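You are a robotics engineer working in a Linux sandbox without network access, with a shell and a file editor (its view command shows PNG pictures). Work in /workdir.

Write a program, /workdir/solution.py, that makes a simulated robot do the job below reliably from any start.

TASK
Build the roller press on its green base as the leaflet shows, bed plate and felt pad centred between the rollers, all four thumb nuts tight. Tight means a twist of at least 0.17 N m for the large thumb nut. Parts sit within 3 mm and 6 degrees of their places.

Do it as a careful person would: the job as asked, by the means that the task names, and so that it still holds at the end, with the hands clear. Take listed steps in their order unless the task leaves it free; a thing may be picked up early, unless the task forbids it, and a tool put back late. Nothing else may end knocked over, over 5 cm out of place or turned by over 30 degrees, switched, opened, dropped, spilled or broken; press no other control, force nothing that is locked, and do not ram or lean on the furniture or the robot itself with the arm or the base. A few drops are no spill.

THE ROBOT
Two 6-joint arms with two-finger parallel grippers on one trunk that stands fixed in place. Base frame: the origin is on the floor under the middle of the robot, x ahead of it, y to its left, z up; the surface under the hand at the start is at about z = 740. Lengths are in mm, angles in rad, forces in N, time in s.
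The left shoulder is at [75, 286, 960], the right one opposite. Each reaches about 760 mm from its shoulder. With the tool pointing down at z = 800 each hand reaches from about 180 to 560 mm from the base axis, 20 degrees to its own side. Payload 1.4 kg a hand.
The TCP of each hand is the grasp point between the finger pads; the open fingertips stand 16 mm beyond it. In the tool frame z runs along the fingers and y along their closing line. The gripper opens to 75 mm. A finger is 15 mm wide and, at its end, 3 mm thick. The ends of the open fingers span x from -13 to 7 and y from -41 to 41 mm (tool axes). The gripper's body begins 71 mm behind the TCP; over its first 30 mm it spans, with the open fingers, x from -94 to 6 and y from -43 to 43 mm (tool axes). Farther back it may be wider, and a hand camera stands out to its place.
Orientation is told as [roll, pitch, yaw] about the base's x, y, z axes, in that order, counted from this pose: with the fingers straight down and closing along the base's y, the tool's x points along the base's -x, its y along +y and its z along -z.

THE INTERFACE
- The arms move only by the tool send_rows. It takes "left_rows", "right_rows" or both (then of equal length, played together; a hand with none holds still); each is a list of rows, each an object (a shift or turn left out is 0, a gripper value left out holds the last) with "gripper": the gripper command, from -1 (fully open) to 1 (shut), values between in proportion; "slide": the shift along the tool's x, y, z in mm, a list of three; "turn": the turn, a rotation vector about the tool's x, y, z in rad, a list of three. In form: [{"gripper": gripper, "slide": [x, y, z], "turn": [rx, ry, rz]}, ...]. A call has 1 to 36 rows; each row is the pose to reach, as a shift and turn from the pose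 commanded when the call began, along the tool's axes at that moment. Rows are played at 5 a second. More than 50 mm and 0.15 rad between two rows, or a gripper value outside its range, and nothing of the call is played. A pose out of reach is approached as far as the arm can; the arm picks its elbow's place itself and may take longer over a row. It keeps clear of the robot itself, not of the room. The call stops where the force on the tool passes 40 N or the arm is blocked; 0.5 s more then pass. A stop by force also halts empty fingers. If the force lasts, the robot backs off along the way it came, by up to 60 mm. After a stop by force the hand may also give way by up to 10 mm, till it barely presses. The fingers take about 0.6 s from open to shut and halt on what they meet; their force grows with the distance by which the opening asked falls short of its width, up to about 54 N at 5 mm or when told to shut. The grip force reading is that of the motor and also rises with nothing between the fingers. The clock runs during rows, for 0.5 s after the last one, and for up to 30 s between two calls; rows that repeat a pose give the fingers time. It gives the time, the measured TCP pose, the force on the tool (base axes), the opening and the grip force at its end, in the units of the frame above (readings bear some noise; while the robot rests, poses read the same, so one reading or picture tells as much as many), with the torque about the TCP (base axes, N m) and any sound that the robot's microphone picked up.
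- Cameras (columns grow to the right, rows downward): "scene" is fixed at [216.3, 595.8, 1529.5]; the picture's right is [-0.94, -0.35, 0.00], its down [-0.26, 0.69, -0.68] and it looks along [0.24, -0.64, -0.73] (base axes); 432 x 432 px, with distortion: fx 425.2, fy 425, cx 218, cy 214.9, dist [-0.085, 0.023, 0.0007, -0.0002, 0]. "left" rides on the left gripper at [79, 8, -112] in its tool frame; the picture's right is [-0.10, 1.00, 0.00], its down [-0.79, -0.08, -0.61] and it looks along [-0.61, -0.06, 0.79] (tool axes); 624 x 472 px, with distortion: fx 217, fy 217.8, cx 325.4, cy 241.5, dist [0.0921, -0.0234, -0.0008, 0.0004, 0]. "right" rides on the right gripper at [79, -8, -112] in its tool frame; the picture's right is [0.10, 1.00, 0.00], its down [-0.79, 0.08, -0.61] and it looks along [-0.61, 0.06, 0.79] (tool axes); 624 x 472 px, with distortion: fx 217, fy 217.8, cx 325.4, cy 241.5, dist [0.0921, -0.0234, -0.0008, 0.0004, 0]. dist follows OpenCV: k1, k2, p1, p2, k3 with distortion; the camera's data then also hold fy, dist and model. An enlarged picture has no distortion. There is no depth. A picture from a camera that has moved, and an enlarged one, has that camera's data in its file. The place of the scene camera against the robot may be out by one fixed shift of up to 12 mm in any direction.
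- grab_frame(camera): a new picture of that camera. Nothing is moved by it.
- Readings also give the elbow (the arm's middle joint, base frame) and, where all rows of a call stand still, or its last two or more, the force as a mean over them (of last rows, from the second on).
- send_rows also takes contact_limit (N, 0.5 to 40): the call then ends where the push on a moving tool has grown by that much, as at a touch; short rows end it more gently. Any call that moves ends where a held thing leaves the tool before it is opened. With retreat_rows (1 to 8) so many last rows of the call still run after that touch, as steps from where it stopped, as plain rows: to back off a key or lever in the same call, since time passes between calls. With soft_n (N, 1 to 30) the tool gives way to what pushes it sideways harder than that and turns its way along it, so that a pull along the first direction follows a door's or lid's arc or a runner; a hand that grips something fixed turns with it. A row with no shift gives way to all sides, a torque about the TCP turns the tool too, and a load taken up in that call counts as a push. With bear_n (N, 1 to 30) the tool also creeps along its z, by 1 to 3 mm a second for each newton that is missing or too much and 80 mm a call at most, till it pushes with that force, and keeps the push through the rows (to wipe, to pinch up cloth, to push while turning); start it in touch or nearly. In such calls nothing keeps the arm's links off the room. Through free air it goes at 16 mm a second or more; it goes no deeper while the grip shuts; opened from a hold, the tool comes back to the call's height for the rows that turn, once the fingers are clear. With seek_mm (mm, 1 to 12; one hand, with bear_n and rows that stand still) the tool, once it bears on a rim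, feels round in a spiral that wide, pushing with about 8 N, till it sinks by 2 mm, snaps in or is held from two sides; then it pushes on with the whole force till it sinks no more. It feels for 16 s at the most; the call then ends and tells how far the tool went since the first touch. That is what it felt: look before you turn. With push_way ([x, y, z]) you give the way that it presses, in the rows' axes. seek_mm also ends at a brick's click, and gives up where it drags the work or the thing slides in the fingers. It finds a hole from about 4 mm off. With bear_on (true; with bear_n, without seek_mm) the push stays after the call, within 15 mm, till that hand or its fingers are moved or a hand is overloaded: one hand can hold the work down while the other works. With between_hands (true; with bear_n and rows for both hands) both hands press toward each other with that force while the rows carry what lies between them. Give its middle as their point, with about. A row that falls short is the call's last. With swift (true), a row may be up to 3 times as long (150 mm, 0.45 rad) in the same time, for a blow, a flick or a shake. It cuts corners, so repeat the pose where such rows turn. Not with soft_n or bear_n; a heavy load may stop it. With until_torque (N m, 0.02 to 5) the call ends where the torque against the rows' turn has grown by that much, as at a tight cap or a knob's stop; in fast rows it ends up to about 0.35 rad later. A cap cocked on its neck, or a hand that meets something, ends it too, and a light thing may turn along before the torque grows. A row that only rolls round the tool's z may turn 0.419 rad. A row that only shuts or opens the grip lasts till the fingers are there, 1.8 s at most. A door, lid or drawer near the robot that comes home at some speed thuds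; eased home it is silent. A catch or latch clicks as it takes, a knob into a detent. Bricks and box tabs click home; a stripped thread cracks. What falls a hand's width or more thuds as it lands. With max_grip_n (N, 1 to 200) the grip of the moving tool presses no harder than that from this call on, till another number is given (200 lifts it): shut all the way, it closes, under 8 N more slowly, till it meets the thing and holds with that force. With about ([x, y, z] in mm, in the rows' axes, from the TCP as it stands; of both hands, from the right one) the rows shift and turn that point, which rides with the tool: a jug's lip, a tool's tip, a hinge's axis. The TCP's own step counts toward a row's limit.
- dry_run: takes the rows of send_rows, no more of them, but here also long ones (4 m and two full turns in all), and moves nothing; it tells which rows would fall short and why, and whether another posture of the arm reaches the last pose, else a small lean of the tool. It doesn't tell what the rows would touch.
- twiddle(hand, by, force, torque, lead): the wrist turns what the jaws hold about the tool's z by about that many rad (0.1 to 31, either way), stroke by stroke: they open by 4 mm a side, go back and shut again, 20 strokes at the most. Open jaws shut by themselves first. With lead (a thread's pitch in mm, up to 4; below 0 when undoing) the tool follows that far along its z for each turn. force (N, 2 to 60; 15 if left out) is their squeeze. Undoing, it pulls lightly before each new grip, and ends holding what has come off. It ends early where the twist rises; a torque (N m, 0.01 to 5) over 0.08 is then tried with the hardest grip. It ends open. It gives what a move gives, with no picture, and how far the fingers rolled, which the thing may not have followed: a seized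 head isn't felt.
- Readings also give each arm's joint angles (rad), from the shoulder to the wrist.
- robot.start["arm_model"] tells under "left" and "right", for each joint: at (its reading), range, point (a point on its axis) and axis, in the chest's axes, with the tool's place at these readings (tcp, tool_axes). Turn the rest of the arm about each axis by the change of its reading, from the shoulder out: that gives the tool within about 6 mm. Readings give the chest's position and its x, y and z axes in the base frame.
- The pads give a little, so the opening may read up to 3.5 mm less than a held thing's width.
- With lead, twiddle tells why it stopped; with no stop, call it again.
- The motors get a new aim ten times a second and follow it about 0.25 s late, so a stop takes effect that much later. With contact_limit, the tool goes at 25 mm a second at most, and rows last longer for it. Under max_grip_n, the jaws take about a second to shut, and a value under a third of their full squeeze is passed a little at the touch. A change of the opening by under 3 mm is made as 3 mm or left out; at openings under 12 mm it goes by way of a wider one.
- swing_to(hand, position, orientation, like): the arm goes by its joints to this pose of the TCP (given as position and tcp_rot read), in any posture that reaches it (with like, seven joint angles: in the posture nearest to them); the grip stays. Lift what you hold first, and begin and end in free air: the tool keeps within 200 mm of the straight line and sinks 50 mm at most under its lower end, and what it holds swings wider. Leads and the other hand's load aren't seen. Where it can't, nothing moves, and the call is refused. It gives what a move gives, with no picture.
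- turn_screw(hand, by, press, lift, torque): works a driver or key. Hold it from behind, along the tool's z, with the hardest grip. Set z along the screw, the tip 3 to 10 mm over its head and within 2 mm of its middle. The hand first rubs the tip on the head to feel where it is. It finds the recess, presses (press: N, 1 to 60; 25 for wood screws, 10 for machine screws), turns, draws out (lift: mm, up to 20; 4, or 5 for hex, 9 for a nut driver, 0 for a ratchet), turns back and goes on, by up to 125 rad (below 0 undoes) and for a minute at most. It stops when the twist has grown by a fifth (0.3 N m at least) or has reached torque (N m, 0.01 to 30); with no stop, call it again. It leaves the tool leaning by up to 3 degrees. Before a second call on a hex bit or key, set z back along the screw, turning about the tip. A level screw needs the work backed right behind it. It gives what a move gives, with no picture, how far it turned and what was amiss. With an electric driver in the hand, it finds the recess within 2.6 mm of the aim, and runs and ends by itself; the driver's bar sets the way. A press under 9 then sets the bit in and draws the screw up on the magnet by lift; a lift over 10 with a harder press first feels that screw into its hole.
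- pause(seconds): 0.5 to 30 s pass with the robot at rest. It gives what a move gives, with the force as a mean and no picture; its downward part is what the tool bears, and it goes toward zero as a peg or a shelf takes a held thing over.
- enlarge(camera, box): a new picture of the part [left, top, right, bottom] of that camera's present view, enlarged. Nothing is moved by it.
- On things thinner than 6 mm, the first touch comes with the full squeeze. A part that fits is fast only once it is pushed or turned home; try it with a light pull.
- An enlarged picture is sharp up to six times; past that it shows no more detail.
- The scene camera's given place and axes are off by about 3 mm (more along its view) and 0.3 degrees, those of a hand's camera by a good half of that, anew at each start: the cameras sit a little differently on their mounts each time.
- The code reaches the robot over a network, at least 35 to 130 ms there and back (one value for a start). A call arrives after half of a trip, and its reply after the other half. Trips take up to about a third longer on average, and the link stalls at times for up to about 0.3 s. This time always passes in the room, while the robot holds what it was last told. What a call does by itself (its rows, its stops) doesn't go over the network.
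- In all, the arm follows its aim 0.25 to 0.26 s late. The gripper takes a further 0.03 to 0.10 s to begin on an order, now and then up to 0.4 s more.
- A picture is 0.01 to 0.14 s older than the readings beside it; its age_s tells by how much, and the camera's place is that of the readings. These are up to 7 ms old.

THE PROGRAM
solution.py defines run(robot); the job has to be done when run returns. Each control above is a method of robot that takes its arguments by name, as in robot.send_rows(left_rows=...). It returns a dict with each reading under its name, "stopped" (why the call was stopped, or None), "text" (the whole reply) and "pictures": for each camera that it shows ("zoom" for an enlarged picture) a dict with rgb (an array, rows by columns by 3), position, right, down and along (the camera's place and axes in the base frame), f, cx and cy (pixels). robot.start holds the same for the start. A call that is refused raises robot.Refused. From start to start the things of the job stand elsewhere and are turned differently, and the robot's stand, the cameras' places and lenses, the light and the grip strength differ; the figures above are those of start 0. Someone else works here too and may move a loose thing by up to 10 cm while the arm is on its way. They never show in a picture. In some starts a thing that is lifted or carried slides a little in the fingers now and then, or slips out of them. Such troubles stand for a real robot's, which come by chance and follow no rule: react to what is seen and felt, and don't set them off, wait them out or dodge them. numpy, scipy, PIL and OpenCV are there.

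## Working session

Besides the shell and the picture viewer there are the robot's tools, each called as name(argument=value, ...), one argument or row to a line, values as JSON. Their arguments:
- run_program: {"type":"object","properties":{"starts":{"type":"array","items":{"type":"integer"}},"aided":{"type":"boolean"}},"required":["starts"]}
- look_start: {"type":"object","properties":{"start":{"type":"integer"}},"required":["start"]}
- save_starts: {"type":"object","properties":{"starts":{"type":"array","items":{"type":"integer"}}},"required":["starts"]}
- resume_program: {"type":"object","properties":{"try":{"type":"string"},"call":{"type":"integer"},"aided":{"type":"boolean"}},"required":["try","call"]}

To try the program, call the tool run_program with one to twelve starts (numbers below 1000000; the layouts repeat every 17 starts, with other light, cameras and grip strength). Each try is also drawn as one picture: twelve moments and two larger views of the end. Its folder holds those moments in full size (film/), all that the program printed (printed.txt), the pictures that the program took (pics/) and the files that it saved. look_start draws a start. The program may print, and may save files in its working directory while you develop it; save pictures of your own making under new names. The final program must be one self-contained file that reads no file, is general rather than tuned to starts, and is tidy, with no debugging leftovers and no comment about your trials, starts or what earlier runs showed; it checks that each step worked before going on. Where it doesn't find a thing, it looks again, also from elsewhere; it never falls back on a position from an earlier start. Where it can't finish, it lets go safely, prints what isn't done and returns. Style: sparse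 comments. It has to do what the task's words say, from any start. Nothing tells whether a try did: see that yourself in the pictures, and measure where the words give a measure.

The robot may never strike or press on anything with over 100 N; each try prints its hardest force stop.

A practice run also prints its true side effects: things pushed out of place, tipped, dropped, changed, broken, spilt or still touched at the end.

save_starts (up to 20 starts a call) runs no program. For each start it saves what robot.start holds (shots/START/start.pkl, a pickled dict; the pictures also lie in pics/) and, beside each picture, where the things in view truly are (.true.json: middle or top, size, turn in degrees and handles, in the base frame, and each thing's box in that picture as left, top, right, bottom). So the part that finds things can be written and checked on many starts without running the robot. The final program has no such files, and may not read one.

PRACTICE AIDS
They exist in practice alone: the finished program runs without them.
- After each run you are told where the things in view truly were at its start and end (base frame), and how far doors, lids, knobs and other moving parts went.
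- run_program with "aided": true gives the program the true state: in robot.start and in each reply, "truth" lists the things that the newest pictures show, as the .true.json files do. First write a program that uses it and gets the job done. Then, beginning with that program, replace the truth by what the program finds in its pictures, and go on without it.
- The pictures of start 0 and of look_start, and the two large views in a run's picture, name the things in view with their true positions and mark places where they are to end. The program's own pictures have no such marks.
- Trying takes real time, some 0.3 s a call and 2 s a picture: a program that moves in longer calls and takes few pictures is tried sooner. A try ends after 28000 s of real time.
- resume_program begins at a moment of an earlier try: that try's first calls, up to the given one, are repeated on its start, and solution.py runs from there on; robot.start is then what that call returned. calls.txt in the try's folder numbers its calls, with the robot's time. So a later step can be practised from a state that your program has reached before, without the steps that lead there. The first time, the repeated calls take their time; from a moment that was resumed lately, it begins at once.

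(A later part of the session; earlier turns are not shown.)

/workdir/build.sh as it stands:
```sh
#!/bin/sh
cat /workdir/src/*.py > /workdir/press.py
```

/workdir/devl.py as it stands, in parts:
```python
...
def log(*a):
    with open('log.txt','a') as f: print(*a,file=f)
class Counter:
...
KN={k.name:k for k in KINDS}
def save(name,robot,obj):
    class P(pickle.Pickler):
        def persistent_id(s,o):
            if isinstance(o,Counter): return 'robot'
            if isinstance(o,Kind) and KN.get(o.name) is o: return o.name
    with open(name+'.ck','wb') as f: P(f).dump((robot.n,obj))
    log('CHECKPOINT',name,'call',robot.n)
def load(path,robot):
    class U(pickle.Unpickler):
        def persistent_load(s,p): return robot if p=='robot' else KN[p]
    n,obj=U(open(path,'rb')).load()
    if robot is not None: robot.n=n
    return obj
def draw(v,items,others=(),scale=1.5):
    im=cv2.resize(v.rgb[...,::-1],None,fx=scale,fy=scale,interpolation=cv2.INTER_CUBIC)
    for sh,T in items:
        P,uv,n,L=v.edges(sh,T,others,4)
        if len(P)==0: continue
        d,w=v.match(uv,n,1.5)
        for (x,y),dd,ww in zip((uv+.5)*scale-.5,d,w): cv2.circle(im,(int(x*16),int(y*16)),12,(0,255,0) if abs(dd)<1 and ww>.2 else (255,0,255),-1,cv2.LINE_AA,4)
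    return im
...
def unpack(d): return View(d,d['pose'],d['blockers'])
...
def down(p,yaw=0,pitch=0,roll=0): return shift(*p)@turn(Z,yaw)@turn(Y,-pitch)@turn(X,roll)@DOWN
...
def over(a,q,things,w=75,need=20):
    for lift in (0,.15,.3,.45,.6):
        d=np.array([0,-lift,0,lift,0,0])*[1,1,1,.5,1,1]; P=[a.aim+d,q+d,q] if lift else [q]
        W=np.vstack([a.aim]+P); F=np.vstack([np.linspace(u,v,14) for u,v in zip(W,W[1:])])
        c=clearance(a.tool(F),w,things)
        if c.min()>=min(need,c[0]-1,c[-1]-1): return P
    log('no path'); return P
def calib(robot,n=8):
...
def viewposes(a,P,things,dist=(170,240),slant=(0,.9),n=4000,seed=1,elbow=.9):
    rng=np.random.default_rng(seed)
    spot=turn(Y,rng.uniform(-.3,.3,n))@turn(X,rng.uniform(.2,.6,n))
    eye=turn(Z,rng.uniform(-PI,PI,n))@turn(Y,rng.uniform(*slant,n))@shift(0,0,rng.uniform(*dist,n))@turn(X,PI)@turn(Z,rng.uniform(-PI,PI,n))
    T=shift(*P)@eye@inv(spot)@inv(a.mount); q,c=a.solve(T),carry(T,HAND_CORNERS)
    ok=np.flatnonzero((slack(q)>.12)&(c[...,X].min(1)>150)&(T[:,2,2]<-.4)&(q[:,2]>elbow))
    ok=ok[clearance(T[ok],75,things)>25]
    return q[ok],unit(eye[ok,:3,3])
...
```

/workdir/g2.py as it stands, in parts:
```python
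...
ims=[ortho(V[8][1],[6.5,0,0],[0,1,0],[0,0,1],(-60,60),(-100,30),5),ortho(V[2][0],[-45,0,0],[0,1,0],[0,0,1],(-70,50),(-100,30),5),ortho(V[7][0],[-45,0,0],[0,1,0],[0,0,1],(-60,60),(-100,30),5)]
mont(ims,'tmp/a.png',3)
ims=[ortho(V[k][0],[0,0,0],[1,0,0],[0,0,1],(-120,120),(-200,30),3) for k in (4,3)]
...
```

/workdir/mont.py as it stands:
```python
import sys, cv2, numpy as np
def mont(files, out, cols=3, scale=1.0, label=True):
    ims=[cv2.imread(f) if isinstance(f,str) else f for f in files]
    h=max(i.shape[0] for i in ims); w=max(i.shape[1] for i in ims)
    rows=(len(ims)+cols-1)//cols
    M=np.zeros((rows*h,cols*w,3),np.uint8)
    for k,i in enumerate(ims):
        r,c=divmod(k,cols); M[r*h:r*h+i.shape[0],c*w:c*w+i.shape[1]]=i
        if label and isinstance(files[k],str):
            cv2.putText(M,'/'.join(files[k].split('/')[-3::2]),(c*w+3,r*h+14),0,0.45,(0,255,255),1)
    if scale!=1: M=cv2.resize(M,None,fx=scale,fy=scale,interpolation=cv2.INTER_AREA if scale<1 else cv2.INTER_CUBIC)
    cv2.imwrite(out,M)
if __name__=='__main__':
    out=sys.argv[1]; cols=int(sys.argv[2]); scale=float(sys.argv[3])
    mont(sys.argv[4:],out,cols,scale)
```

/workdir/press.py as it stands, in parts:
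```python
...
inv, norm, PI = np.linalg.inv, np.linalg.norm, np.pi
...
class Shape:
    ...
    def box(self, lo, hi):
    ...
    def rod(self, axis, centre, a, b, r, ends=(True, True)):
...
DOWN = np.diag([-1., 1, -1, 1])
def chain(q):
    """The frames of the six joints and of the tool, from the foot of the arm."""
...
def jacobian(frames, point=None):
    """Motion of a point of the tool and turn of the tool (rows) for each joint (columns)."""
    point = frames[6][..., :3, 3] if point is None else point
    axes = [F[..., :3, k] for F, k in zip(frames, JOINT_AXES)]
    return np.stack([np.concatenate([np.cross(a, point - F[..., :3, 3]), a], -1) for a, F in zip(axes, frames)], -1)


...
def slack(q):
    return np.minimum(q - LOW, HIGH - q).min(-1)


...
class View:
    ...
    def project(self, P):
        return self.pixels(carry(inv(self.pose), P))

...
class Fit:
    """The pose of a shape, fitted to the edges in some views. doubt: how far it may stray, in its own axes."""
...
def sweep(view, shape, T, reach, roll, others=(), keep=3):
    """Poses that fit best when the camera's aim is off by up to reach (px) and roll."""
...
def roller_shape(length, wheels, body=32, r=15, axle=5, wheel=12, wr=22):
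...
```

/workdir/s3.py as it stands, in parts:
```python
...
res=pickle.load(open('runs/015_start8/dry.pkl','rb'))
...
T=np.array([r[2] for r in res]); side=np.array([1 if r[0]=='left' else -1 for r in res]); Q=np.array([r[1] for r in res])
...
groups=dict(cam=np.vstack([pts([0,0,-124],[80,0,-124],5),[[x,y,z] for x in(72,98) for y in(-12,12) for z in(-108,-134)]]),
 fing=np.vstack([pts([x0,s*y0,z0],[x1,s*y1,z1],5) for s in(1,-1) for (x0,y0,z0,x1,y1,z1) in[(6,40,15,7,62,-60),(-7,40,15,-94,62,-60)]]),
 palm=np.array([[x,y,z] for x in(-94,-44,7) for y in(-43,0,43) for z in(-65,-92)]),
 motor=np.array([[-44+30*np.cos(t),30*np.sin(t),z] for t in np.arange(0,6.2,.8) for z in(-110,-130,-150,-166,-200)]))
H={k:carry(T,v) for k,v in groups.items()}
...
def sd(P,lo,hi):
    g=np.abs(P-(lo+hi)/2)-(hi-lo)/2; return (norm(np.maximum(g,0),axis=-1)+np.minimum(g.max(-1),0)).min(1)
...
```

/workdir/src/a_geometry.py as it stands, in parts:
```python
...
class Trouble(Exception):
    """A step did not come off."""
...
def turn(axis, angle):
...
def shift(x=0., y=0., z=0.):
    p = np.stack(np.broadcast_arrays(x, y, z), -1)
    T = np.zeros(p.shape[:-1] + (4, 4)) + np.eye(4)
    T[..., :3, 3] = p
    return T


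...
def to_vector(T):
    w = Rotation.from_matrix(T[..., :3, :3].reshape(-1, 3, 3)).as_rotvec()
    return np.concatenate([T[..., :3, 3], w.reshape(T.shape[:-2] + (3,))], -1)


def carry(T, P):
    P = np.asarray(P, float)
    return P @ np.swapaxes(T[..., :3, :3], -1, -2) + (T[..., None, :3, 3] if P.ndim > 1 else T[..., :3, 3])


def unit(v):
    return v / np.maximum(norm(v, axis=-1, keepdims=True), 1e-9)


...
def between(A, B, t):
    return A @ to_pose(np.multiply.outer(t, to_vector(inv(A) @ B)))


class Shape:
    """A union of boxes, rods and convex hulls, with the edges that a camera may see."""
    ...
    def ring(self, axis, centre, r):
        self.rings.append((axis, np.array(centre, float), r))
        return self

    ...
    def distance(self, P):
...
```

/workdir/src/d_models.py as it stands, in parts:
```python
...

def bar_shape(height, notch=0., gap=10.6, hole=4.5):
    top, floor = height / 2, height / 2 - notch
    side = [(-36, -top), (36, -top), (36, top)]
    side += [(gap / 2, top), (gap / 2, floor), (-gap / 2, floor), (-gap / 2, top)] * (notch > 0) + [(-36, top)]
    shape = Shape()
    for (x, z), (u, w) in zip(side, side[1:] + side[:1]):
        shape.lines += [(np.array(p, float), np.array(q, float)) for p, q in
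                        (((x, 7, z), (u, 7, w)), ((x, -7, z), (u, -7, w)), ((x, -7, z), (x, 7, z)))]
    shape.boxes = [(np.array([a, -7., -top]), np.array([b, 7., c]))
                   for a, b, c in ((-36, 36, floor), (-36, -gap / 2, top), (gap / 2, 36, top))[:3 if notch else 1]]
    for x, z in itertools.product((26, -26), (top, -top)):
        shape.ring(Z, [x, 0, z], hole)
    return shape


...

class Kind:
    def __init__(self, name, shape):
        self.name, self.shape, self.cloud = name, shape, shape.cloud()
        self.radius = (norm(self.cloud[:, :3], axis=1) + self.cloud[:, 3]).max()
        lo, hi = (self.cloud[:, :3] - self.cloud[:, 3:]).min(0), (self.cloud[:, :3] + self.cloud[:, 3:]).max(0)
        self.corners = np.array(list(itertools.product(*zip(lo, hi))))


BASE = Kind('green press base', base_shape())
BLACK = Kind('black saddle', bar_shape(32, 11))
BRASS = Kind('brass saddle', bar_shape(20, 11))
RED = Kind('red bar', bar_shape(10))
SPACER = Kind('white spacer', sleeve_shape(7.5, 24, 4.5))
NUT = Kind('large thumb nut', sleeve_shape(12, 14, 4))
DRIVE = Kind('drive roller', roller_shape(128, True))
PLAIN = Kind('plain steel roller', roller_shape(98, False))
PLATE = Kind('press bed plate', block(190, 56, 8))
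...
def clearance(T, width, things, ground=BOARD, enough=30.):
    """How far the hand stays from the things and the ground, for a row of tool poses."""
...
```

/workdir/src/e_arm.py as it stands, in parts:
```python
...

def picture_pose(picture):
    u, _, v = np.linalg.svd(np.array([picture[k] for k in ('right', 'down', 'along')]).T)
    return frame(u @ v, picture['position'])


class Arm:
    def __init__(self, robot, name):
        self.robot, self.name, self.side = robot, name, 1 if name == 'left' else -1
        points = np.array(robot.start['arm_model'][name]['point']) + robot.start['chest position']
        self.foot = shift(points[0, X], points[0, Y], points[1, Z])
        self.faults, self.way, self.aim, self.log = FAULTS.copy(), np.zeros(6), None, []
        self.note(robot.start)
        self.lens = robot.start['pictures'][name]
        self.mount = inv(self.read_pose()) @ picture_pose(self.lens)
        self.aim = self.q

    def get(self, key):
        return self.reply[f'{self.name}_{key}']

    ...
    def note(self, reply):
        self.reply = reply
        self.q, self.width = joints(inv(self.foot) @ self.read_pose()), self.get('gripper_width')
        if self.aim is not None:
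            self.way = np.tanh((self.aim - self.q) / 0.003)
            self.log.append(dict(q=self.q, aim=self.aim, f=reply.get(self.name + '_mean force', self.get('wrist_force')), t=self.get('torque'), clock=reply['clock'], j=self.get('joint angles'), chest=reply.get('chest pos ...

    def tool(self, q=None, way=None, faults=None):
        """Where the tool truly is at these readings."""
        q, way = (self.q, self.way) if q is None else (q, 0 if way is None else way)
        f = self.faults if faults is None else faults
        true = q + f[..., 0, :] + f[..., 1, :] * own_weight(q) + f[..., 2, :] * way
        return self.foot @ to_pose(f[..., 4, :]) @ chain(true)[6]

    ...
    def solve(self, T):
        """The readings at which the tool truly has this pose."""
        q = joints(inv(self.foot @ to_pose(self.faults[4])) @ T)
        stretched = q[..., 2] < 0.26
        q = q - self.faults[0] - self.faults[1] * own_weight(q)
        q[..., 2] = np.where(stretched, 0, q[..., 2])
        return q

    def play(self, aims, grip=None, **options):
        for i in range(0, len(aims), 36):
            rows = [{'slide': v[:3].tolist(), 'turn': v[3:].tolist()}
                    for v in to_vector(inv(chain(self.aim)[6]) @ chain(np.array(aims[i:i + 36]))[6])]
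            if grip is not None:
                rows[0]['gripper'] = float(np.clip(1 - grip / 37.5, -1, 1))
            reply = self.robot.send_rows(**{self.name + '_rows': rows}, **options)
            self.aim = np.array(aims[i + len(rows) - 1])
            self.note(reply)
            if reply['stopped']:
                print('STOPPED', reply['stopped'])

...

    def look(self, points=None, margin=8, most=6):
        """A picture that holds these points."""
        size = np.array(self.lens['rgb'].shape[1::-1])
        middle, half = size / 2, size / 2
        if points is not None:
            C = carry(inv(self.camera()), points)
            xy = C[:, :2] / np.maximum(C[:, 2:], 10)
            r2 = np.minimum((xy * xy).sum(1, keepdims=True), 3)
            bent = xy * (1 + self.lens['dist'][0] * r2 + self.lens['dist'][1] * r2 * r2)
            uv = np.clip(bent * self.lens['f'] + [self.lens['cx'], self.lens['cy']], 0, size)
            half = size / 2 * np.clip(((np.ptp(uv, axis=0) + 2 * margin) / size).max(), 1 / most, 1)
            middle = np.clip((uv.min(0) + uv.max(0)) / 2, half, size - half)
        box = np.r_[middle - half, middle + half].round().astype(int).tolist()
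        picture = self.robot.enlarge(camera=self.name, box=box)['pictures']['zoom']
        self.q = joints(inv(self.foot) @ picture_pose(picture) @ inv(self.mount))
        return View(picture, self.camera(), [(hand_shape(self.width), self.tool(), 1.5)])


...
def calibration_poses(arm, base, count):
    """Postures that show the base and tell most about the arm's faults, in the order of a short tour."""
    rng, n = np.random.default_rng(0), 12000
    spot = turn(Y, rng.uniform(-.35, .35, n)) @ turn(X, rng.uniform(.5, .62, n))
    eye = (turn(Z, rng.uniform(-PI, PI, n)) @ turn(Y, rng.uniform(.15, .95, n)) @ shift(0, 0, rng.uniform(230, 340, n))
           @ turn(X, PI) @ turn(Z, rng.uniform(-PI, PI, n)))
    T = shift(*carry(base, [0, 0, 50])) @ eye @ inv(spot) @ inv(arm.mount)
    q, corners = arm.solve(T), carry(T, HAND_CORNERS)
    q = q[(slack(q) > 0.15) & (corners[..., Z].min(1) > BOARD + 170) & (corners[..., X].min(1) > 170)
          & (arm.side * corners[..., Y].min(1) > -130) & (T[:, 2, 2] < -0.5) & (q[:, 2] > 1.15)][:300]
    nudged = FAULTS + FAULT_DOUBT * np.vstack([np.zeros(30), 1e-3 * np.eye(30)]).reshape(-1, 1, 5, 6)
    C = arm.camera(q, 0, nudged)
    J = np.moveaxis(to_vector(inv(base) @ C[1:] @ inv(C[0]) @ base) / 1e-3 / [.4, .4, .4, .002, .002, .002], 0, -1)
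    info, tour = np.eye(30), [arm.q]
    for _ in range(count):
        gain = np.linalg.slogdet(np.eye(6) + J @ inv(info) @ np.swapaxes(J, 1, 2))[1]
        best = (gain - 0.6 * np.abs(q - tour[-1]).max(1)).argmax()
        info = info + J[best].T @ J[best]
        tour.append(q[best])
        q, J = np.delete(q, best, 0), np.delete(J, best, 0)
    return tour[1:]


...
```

```bash
cd /workdir; cat >> s3.py <<'E'
F=chain(Q); print('---')
Hl={k:carry(F[6],v) for k,v in groups.items()}
U={k:carry(inv(F[1]),v) for k,v in Hl.items()}
up={k:np.sqrt(v[...,0]**2+v[...,1]**2+(v[...,2]-np.clip(v[...,2],-70,264))**2).min(1) for k,v in U.items()}
V={k:carry(inv(F[2]),v) for k,v in Hl.items()}
fo={k:np.sqrt((v[...,0]+60)**2+v[...,1]**2+(v[...,2]-np.clip(v[...,2],60,245))**2).min(1) for k,v in V.items()}
def score(p):
    lo,hi=np.array([-200,-p[3],p[1]]),np.array([p[0],p[3],p[2]])
    return np.min([sd(H[k],lo,hi)-m for k,m in zip(H,list(p[4:7])+[-20])]+[up['cam']-p[7],np.minimum(up['fing'],up['palm'])-p[8],fo['cam']-p[9]],0)
r=differential_evolution(cost,[(80,260),(600,900),(800,960),(300,600)]+[(-30,40)]*3+[(20,140)]*3,seed=0,maxiter=80,popsize=10,tol=1e-3); print(r.x,r.fun)
d=score(r.x); print('errors',(bad&(d>0)).sum(),(~bad&(d<0)).sum(),np.sort(d[bad])[-12:],np.sort(d[~bad])[:12])
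for i in np.flatnonzero(bad&(d>8))[:25]: print(res[i][0],Q[i].round(2),T[i,:3,3].round(0),d[i].round(),up['cam'][i],fo['cam'][i])
E
python s3.py | sed -n '/---/,$p'
```

```text
---
[143.17  791.502 840.654 410.681  16.479  23.018  28.848  37.216  42.396  39.852] 34.126649079367766
errors 4 15 [-1.506 -1.352 -1.287 -1.247 -0.568 -0.386 -0.278 -0.056  0.642  1.031  2.819  6.708] [-6.997 -6.364 -5.514 -4.859 -4.537 -3.501 -3.057 -2.885 -2.456 -2.142 -2.051 -1.797]
```

```bash
cd /workdir; cat > s1.py <<'E'
from devl import *
from mont import mont
def ortho(v,T,o,u,w,ur,wr,sc=4,gam=.55,gain=1):
    U,W=np.meshgrid(np.arange(ur[0],ur[1],1/sc),np.arange(wr[0],wr[1],1/sc)); P=carry(T,(np.array(o)+U[...,None]*np.array(u)+W[...,None]*np.array(w)).reshape(-1,3))
    uv=v.project(P).reshape(U.shape+(2,)).astype(np.float32)
    im=cv2.remap(v.rgb[...,::-1].copy(),uv,None,cv2.INTER_CUBIC); im=(255*np.minimum(1,gain*im/255.)**gam).astype(np.uint8)
    for a in range(int(np.ceil(ur[0]/5))*5,ur[1],5):
        x=int((a-ur[0])*sc); im[::4,x]=(0,255,255) if a%10 else (0,0,255)
        if a%10==0: cv2.putText(im,str(a),(x+1,10),0,.35,(0,255,0))
    for a in range(int(np.ceil(wr[0]/5))*5,wr[1],5):
        y=int((a-wr[0])*sc); im[y,::4]=(0,255,255) if a%10 else (0,0,255)
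        if a%10==0: cv2.putText(im,str(a),(1,y-1),0,.35,(0,255,0))
    return im
out,B,faults=pickle.load(open('runs/013_start8/data.pkl','rb'))
def fit(i):
    n,T,d=out[i]; v=unpack(d); k=KN[n]
    f=max((Fit([v],k.shape,U,[8,8,8,.05,.05,.1]) for U in sweep(v,k.shape,T,.12*v.f,.06)),key=lambda f:f.score); print(i,n,'%.2f'%f.score,to_vector(inv(T)@f.pose)); return v,f.pose
if __name__=='__main__':
    ims=[]
    v,T=fit(0); ims.append(ortho(v,T,[0,0,10],[1,0,0],[0,1,0],(-45,45),(-20,20),10,1))
    v,T=fit(5); s=np.sign(carry(inv(T),v.eye)[1]); ims.append(ortho(v,T,[0,7*s,0],[1,0,0],[0,0,-1],(-45,45),(-22,18),10,.6,2))
    v,T=fit(2); s=np.sign(carry(inv(T),v.eye)[1]); ims.append(ortho(v,T,[0,7*s,0],[1,0,0],[0,0,-1],(-45,45),(-22,18),10,.6,1.5))
    v,T=fit(20); ims.append(ortho(v,T,[0,0,5],[1,0,0],[0,1,0],(-45,45),(-20,20),10,1))
    v,T=fit(16); ims.append(ortho(v,T,[0,0,7],[1,0,0],[0,1,0],(-45,45),(-20,20),10,1))
    v,T=fit(35 if 0 else 4); ims.append(ortho(v,T,[0,0,16],[1,0,0],[0,1,0],(-45,45),(-20,20),10,.6,2))
    mont(ims,'tmp/a.png',2)
E
python s1.py
```

```text
0 brass saddle 0.77 [-1.492  2.376  1.528  0.005  0.032 -0.004]
5 black saddle 0.81 [ 2.528  3.561  0.139  0.001 -0.001 -0.001]
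2 brass saddle 0.80 [-1.079  1.593  0.488 -0.     0.009 -0.009]
20 red bar 0.92 [ 0.374 -0.104  0.414 -0.034  0.013 -0.001]
16 large thumb nut 0.64 [ 50.812 -22.421  -0.916   0.009   0.003   0.031]
4 black saddle 0.86 [ 0.311  2.981  0.182  0.006  0.016 -0.007]
```

View /workdir/tmp/a.png

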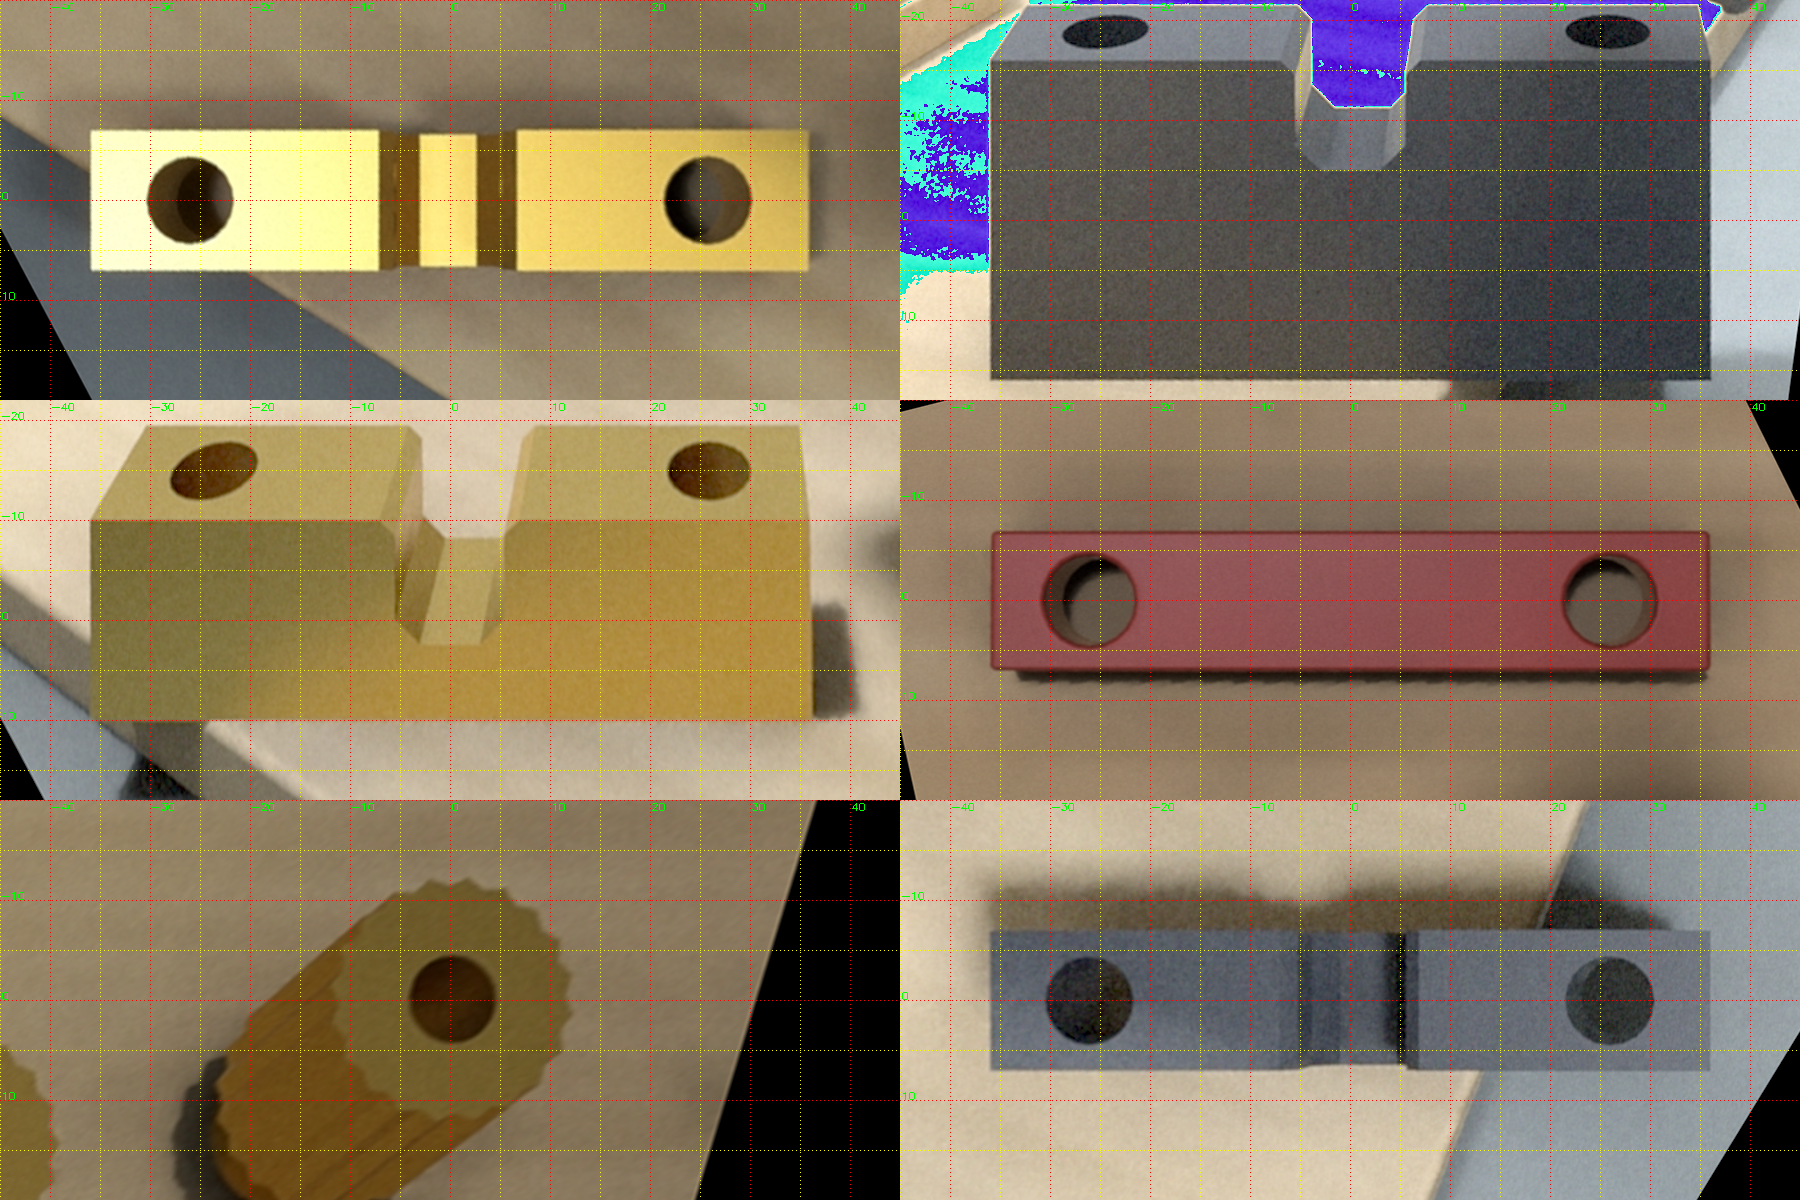

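```bash
cd /workdir; cat > s4.py <<'E'
from s1 import *
ims=[]
def side(v,T,ur,wr,sc,**k):
    e=carry(inv(T),v.eye); w=unit(np.cross([1,0,0],e)); return ortho(v,T,[0,0,0],[1,0,0],w,ur,wr,sc,**k)
o12=pickle.load(open('runs/012_start8/data.pkl','rb'))[0]; out+=o12[:2]
def fit2(i,h=1):
    n,T,d=out[i]; v=unpack(d); k=KN[n]; T=T@turn(Z,PI/2*h)
    f=max((Fit([v],k.shape,U,[8,8,3,.01,.01,.1]) for U in sweep(v,k.shape,T,.12*v.f,.06)),key=lambda f:f.score); print(i,n,'%.2f'%f.score,to_vector(inv(T)@f.pose)); return v,f.pose
v,T=fit2(36); ims.append(side(v,T,(-75,75),(-32,32),6))
v,T=fit2(37); ims.append(side(v,T,(-75,75),(-32,32),6))
v,T=fit2(12); ims.append(side(v,T,(-75,75),(-32,32),6))
v,T=fit2(11); ims.append(side(v,T,(-75,75),(-32,32),6))
n,T,d=out[28]; v=unpack(d); f=max((Fit([v],FELT.shape,U,[8,8,3,.01,.01,.1]) for U in sweep(v,FELT.shape,T,.12*v.f,.06)),key=lambda f:f.score); print(f.score,to_vector(inv(T)@f.pose))
ims.append(ortho(v,f.pose,[0,0,2],[1,0,0],[0,1,0],(-90,90),(-42,42),5))
n,T,d=out[24]; v=unpack(out[26][2]); f=max((Fit([v],PLATE.shape,U,[8,8,3,.01,.01,.1]) for U in sweep(v,PLATE.shape,T,.12*v.f,.06)),key=lambda f:f.score); print(f.score,to_vector(inv(T)@f.pose))
ims.append(ortho(v,f.pose,[0,0,4],[1,0,0],[0,1,0],(-110,110),(-60,45),4))
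mont(ims,'tmp/a.png',2)
E
python s4.py
```

```text
36 drive roller 0.70 [-0.608 -1.076 -1.955  0.    -0.001  0.002]
37 plain steel roller 0.69 [-1.169 -0.07  -1.022  0.    -0.003  0.002]
12 plain steel roller 0.66 [-7.931  3.712  2.546  0.019  0.057 -0.021]
11 drive roller 0.52 [-6.327  1.429  1.679 -0.004  0.003 -0.005]
0.7370623845198038 [-1.551  6.482 -1.71  -0.003  0.004  0.004]
0.9832142623822753 [-0.267 13.649 -5.383  0.016  0.005  0.017]
```

View /workdir/tmp/a.png

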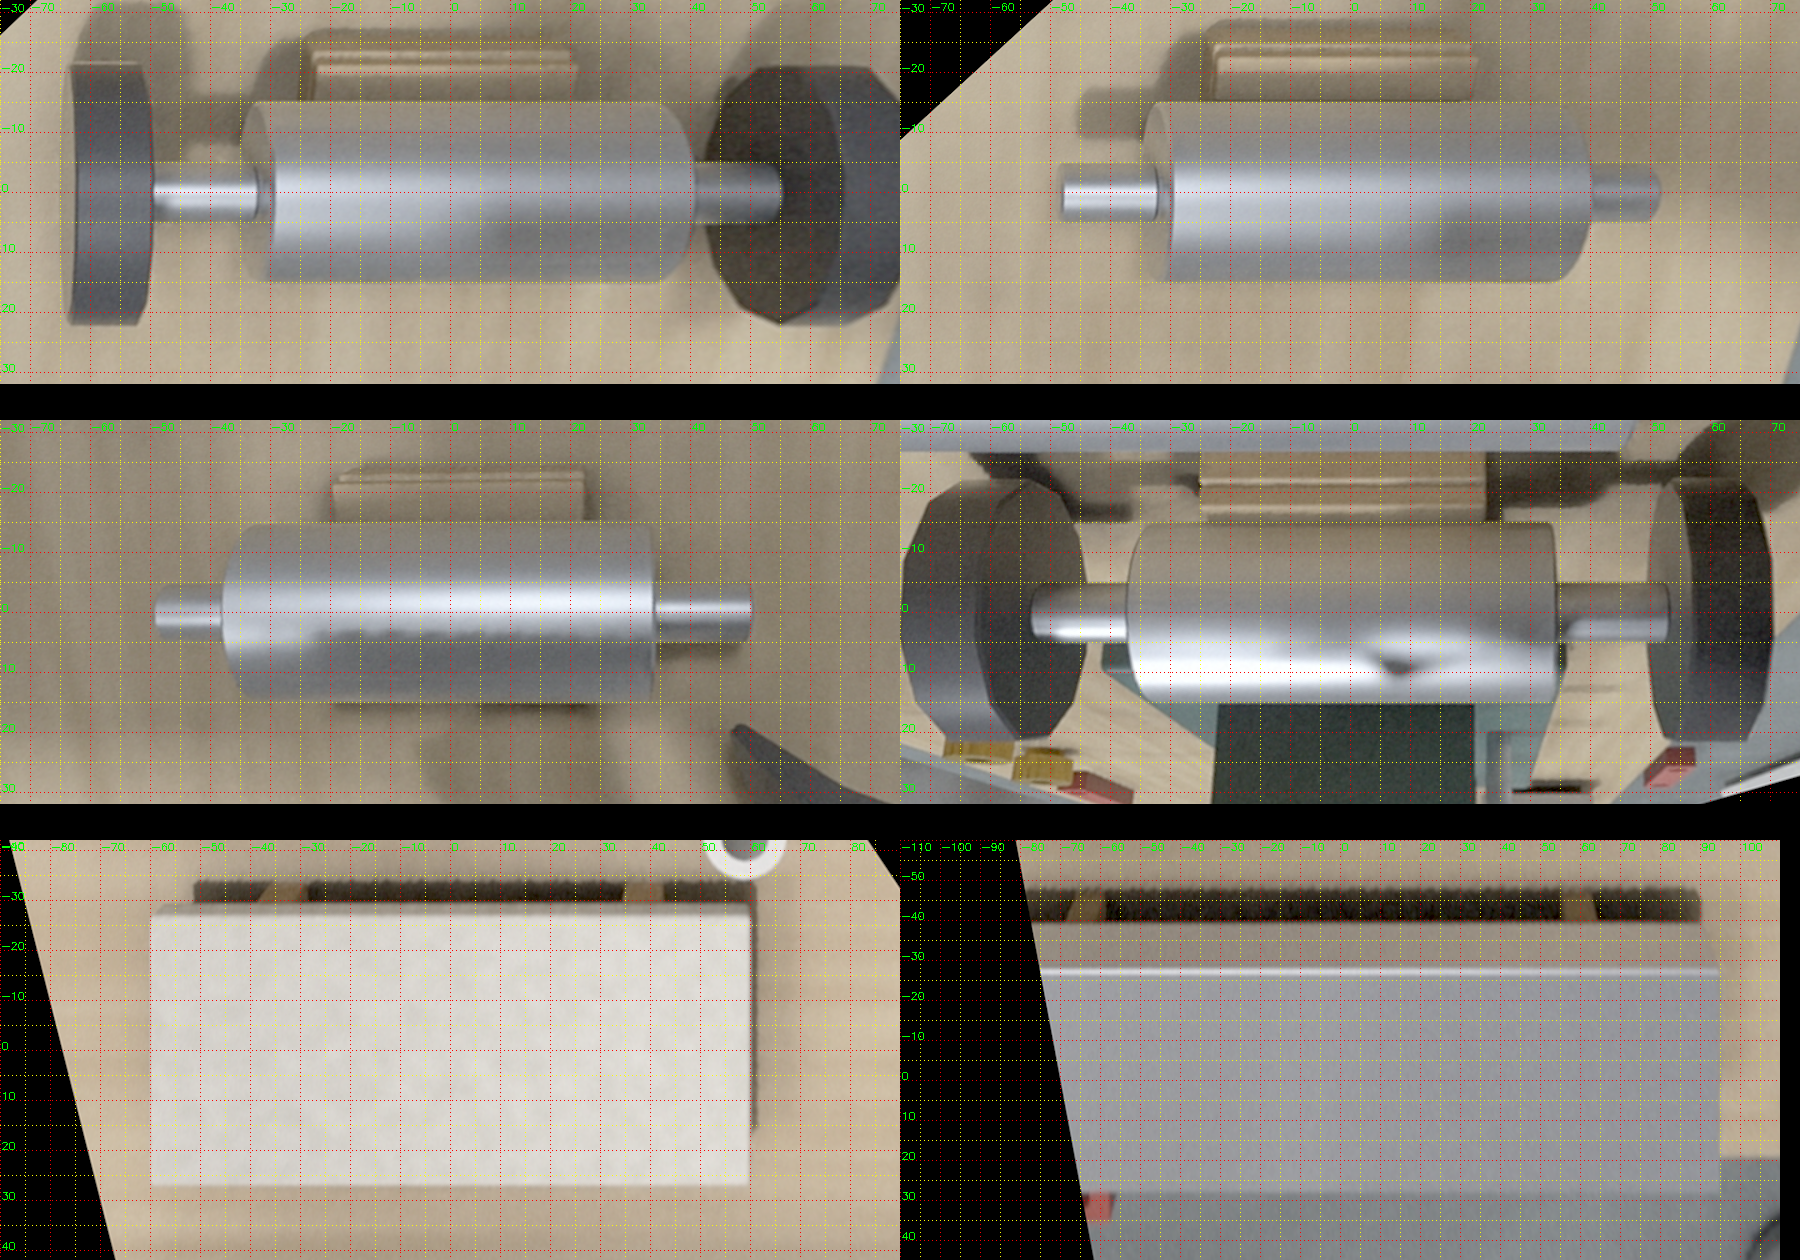

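```bash
cd /workdir; cat > s4.py <<'E'
from s1 import *
o12=pickle.load(open('runs/012_start8/data.pkl','rb'))[0]; out+=o12[:2]
def prep(i,sh):
    n,T,d=out[i]; v=unpack(d); T=T@turn(Z,PI/2)
    f=max((Fit([v],sh,U,[20,20,20,.01,.1,.1]) for U in sweep(v,sh,T,.2*v.f,.06)),key=lambda f:f.score); return v,f.pose
P=[prep(i,roller_shape(98,False,33.5)) for i in (12,13,14,15,37)]
for body in (32.5,33,33.5,34,34.5,35):
    print(body,np.round([Fit([v],roller_shape(98,False,body),T,[20,20,20,.01,.1,.1],spreads=(4,2,1.5,1.2)).score for v,T in P],2))
D=[prep(i,roller_shape(128,True,33.5)) for i in (8,9,10,11,36)]
for body in (33,33.5,34,34.5):
  for wheel in (10,11,12,13):
    print(body,wheel,np.round([Fit([v],roller_shape(128,True,body,wheel=wheel,wr=21.6),T,[20,20,20,.01,.1,.1],spreads=(4,2,1.5,1.2)).score for v,T in D],2))
mont([draw(v,[(roller_shape(128,True,34,wr=21.6),Fit([v],roller_shape(128,True,34,wr=21.6),T,[20,20,20,.01,.1,.1]).pose)],scale=1) for v,T in D]+[draw(P[0][0],[(roller_shape(98,False,34),Fit([P[0][0]],roller_shape(98,False,34),P[0][1]).pose)],scale=1)],'tmp/a.png',3)
E
python s4.py
```

```text
32.5 [0.37 0.48 0.38 0.46 0.8 ]
33 [0.36 0.45 0.31 0.5  0.83]
33.5 [0.35 0.41 0.31 0.49 0.76]
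34 [0.36 0.43 0.37 0.46 0.69]
34.5 [0.35 0.43 0.38 0.45 0.69]
35 [0.35 0.43 0.37 0.43 0.62]
33 10 [0.5  0.64 0.59 0.5  0.65]
33 11 [0.68 0.72 0.59 0.64 0.73]
33 12 [0.64 0.74 0.68 0.62 0.73]
33 13 [0.5  0.63 0.58 0.49 0.56]
33.5 10 [0.43 0.58 0.57 0.46 0.51]
33.5 11 [0.56 0.69 0.61 0.57 0.61]
33.5 12 [0.57 0.72 0.64 0.58 0.7 ]
33.5 13 [0.43 0.59 0.58 0.44 0.56]
34 10 [0.4  0.59 0.54 0.46 0.48]
34 11 [0.7  0.69 0.54 0.55 0.53]
34 12 [0.54 0.69 0.61 0.55 0.64]
34 13 [0.4  0.56 0.53 0.43 0.54]
34.5 10 [0.4  0.51 0.48 0.43 0.41]
34.5 11 [0.68 0.62 0.5  0.55 0.55]
34.5 12 [0.55 0.66 0.57 0.55 0.64]
34.5 13 [0.41 0.53 0.48 0.42 0.49]
```

View /workdir/tmp/a.png

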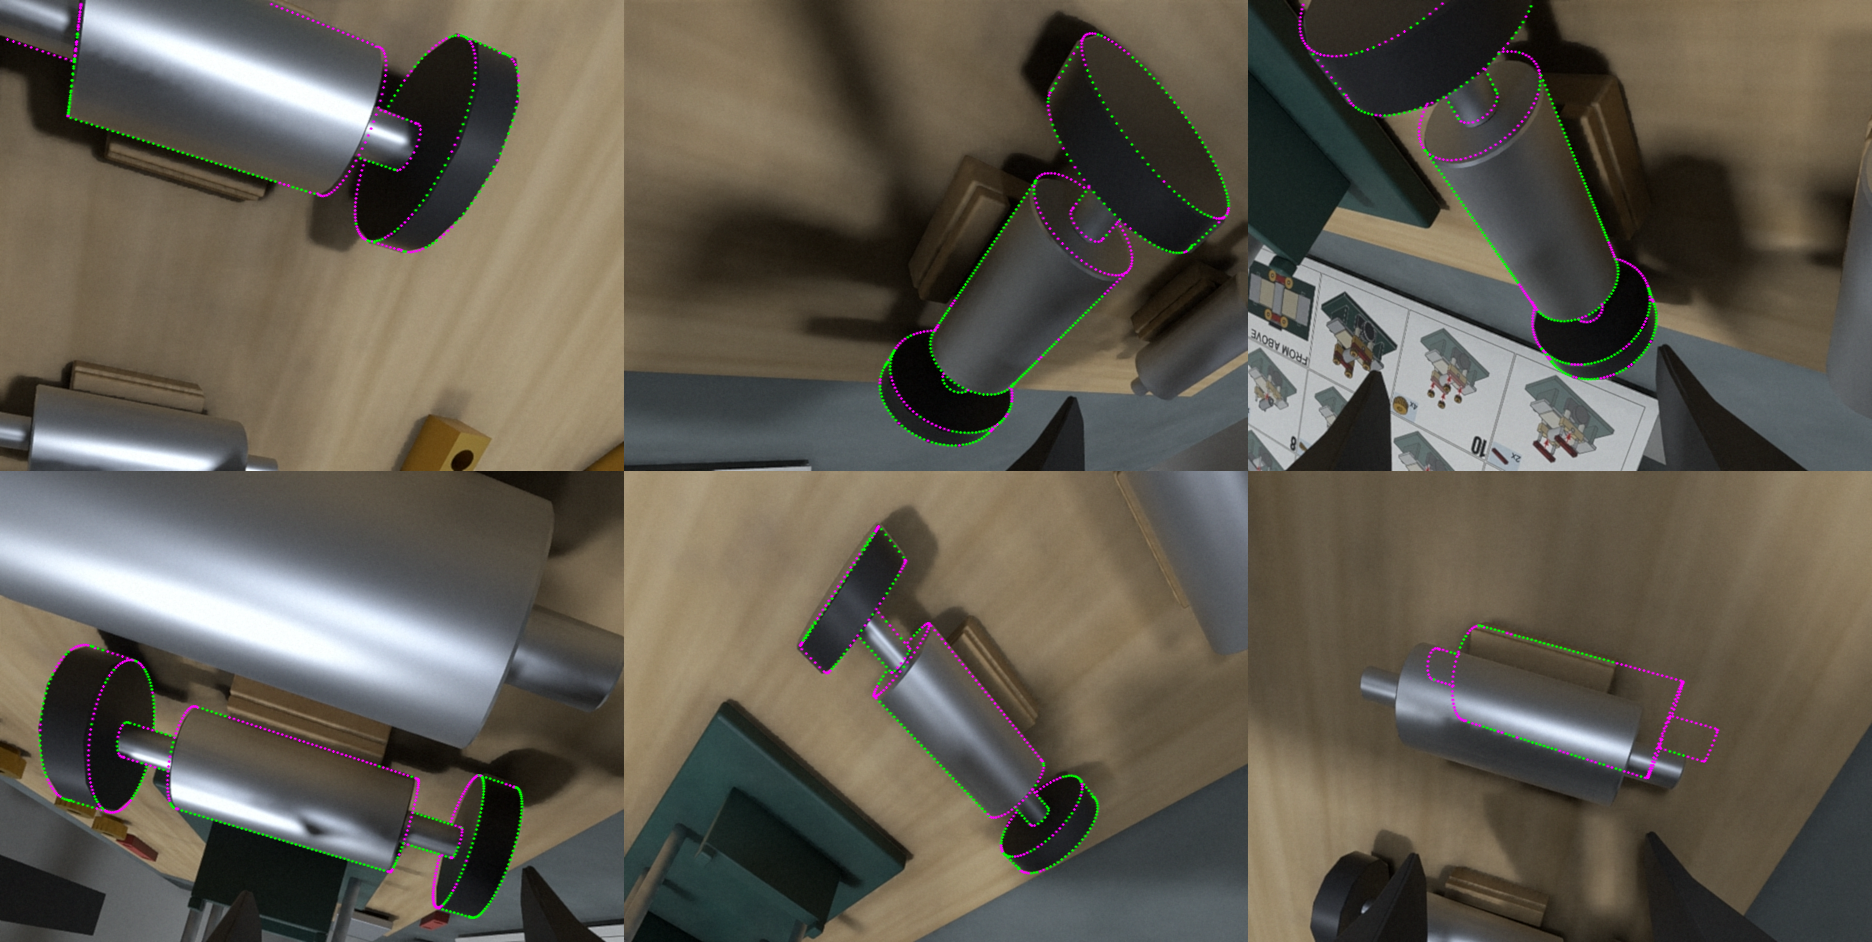

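```bash
cd /workdir; python - <<'E'
s=open('src/d_models.py').read()
a=s.index('def bar_shape'); b=s.index('class Kind')
s=s[:a]+'''def bar_shape(height, notch, hole):
    top, floor = height / 2, height / 2 - notch
    half = [(36, -top), (36, top)] + [(7, top), (5.5, top - 1.5), (5.5, floor + 2.5), (3, floor)] * (notch > 0)
    side, shape = half + [(-x, z) for x, z in half[::-1]], Shape()
    for (x, z), (u, w) in zip(side, side[1:] + side[:1]):
        shape.lines += [(np.array(p, float), np.array(q, float)) for p, q in
                        (((x, 7, z), (u, 7, w)), ((x, -7, z), (u, -7, w)), ((x, -7, z), (x, 7, z)))]
    shape.boxes = [(np.array([a, -7., -top]), np.array([b, 7., c])) for a, b, c in
                   ((-36, 36, floor), (-36, -7, top), (7, 36, top), (-36, -5.5, top - 1.5), (5.5, 36, top - 1.5))
                   [:5 if notch else 1]]
    for x, z in itertools.product((26, -26), (top, -top)):
        shape.ring(Z, [x, 0, z], hole)
    return shape


def sleeve_shape(radius, height, hole):
    top = height / 2
    return Shape().rod(Z, [0, 0, 0], -top, top, radius).ring(Z, [0, 0, top], hole).ring(Z, [0, 0, -top], hole)


def roller_shape(*steps):
    shape = Shape().rod(X, [0, 0, 0], -32.8, 32.8, 15)
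    for a, b, r in steps:
        shape.rod(X, [0, 0, 0], a, b, r).rod(X, [0, 0, 0], -b, -a, r)
    return shape


'''+s[b:]
s=s.replace('bar_shape(32, 11)','bar_shape(32, 11, 4.35)').replace('bar_shape(20, 11)','bar_shape(20, 12.5, 4.35)').replace('bar_shape(10)','bar_shape(10, 0, 4.6)').replace('sleeve_shape(12, 14, 4)','sleeve_shape(11.7, 14, 4.25)').replace('roller_shape(128, True)','roller_shape((33, 52, 5), (52, 64, 21.6))').replace('roller_shape(98, False)','roller_shape((33, 49, 5))')
open('src/d_models.py','w').write(s)
s=open('src/e_arm.py').read()
a=s.index('    def play('); b=s.index('    def look(')
s=s[:a]+'''    def room(self, q):
        """How far these postures stay from the robot's own shelf and upper arm."""
        F = chain(q)
        P = carry(F[6], OWN_POINTS)
        upper = carry(inv(F[1]), P)
        upper[..., Z] -= np.clip(upper[..., Z], -70, 264)
        return np.minimum(SHELF.distance(P + self.foot[:3, 3]), norm(upper, axis=-1) - 45).min(-1)

    def allows(self, q, margin=0.05):
        ok = slack(q) > margin
        ok[ok] = self.room(q[ok]) > 100 * margin
        return ok

    def play(self, aims, grip=None, **options):
        """Sends joint aims as rows. Tells whether they were all played."""
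        for i in range(0, len(aims), 36):
            rows = [{'slide': v[:3].tolist(), 'turn': v[3:].tolist()}
                    for v in to_vector(inv(chain(self.aim)[6]) @ chain(np.array(aims[i:i + 36]))[6])]
            if grip is not None:
                rows[0]['gripper'] = float(np.clip(1 - grip / 37.5, -1, 1))
            reply = self.robot.send_rows(**{self.name + '_rows': rows}, **options)
            self.aim = np.array(aims[i + len(rows) - 1])
            self.note(reply)
            short = any('out of reach' in key for key in reply)
            if reply['stopped'] or short:
                print('STOPPED', reply['stopped'], short and reply['text'])
                self.aim, self.unsure = self.q, self.unsure or short
                return False
        return True

    def swing(self, q):
        T = self.foot @ chain(q)[6]
        reply = self.robot.swing_to(hand=self.name, position=T[:3, 3].tolist(),
                                    orientation=Rotation.from_matrix((T @ DOWN)[:3, :3]).as_euler('xyz').tolist())
        self.aim, self.unsure = q, False
        self.note(reply)

    def droop(self, q):
        """What the aims must have beyond the readings to carry the load."""
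        F = chain(q)
        return BIAS + 9.81e-3 * self.load * jacobian(F, carry(F[6], self.load_at))[..., Z, :] / STIFFNESS

    def glide(self, path, step=38, hold=2, lead=True, **options):
        """Follows a path of readings, starting and ending gently; the aims lead by the joints' friction."""
        path = np.vstack([self.q, path])
        fine = np.vstack([np.linspace(a, b, 9)[:-1] for a, b in zip(path, path[1:])] + [path[-1]])
        T = chain(fine)[6]
        d = to_vector(inv(T[:-1]) @ T[1:])
        run = np.r_[0, np.cumsum(np.maximum(norm(d[:, :3], axis=1), norm(d[:, 3:], axis=1) * 290) / step + 1e-9)]
        n = int(np.ceil(run[-1] + 1.2))
        pace = np.minimum(1, np.minimum(0.5 + 0.5 * np.arange(n), 0.3 + 0.4 * np.arange(n)[::-1]))
        while pace.sum() < run[-1]:
            pace = np.insert(pace, n // 2, 1)
        at = np.cumsum(pace) / pace.sum() * run[-1]
        aims, last, way = [], self.q, np.zeros(6)
        for q in np.array([np.interp(at, run, c) for c in fine.T]).T:
            moves = np.abs(q - last) > 0.0015
            way, last = np.where(moves, np.sign(q - last), way), np.where(moves, q, last)
            aims.append(q + lead * LAG * way + self.droop(q))
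        return self.play(self.spaced(aims + [aims[-1]] * hold), **options)

    def spaced(self, aims):
        """These aims, with more between them where a row would be too long."""
        aims = np.vstack([self.aim, aims])
        T = chain(aims)[6]
        d = to_vector(inv(T[:-1]) @ T[1:])
        parts = (np.maximum(norm(d[:, :3], axis=1) / 48, norm(d[:, 3:], axis=1) / 0.144) + 1).astype(int)
        return np.vstack([np.linspace(a, b, n + 1)[1:] for a, b, n in zip(aims, aims[1:], parts)])

    def line(self, T, start=None, **options):
        start = self.tool() if start is None else start
        return self.glide(self.solve(between(start, T, np.linspace(0, 1, 5)[1:])), **options)

    def nudge(self, change):
        """Moves the joints by small angles and leaves the others at ease."""
        ease = self.q + self.droop(self.q)
        way, strain = np.sign(change), self.aim - ease
        lag = np.where(way * strain > 0.5 * LAG, np.abs(strain), LAG)
        return self.play(self.spaced([ease + change + way * lag] * 2))

'''+s[b:]
s=s.replace('''def picture_pose(''','''LAG, BIAS = np.array([5, 20, 15, 12, 13.5, 10]) / 1000, np.array([0, 0, -2, -2, 0, 0]) / 1000
STIFFNESS = np.array([80, 80, 80, 11, 11, 10.])
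SHELF = Shape().box([-200, -435, 765], [168, 435, 868])
OWN_POINTS = np.vstack([np.linspace(a, b, 4) for y in (62, -62) for a, b in (
    ((0, 0.65 * y, 15), (-94, y, -60)), ((0, 0.65 * y, 15), (7, y, -60)), ((7, 0.7 * y, -92), (-94, 0.7 * y, -92)),
    ((20, 0, -124), (98, 0.2 * y, -108)), ((20, 0, -124), (98, 0.2 * y, -134)))])


def picture_pose(''')
s=s.replace("        self.note(robot.start)\n","        self.load, self.load_at, self.unsure = 0., np.zeros(3), True\n        self.note(robot.start)\n")
s=s.replace("q[(slack(q) > 0.15) & (corners","q[arm.allows(q, 0.15) & (corners")
open('src/e_arm.py','w').write(s)
s=open('devl.py').read()
s=s.replace("ok=np.flatnonzero((slack(q)>.12)&(c[...,X].min(1)>150)","ok=np.flatnonzero(a.allows(q,.12)")
s=s.replace("if c.min()>=min(need,c[0]-1,c[-1]-1): return P","if c.min()>=min(need,c[0]-1,c[-1]-1) and a.allows(F,.02).all(): return P").replace("log('no path'); return P","raise Trouble('no path')").replace("a.aim+d","a.q+d").replace("np.vstack([a.aim]+P)","np.vstack([a.q]+P)")
s+='''
def err(a,T): return to_vector(a.tool())[:3]-T[:3,3], np.degrees(to_vector(inv(T)@a.tool())[3:])
def tr(robot,name):
    robot.grab_frame(camera='scene'); return [(t['centre'],t['yaw'],t['tilt']) for t in robot.truth if name in t['name']]
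def fix(arms):
    for a in arms:
        for k,v in dict(load=0.,load_at=np.zeros(3),unsure=False).items():
            if not hasattr(a,k): setattr(a,k,v)
'''
open('devl.py','w').write(s)
E
./build.sh; cat > solution.py <<'E'
import sys; sys.path.insert(0,'/workdir')
from devl import *
def run(robot):
    robot=Counter(robot)
    arms,B,M,things,sights=load('/workdir/runs/013_start8/cal.ck',robot); fix(arms); a=arms[0]
    G=B@shift(-72,0,54.25-8)@turn(Z,PI/2)
    best=[]
    for yaw in (0,PI):
        for p in np.radians(np.arange(-40,41,5)):
            T=G@down([0,0,0],yaw,p); q=a.solve(T[None])
            if a.allows(q,.1)[0] and q[0,2]>.9: best.append((abs(p),yaw,T))
    T=min(best,key=lambda b:b[0])[2]; log(min(best,key=lambda b:b[0])[:2],a.solve(T),clearance(T[None],30,things))
    up=lambda h,x=0,y=0: shift(x,y,h)@T
    a.glide(over(a,a.solve(up(90)),things),grip=30); log('hover',*err(a,up(90)))
    a.line(T,step=20); log('down',*err(a,T))
    a.play([a.aim]*5,grip=0); log('w',a.width,a.get('gripper_force'),tr(robot,'base'))
    for h in (10,20,30,45):
        ok=a.play(a.spaced([a.solve(up(h))]*4)); log(h,ok,*err(a,T),a.get('wrist_force'),tr(robot,'base'),tr(robot,'felt'))
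    a.line(T,step=10); log(*err(a,T),tr(robot,'base'))
    save('grip',robot,(arms,B,M,things,T))
    for x in (15,30,45,60,80,100):
        ok=a.play(a.spaced([a.solve(up(4,-x))]*4)); log('pull',x,ok,*err(a,T),a.get('wrist_force'),tr(robot,'base'),tr(robot,'felt'))
E
```

```text
(no output)
```

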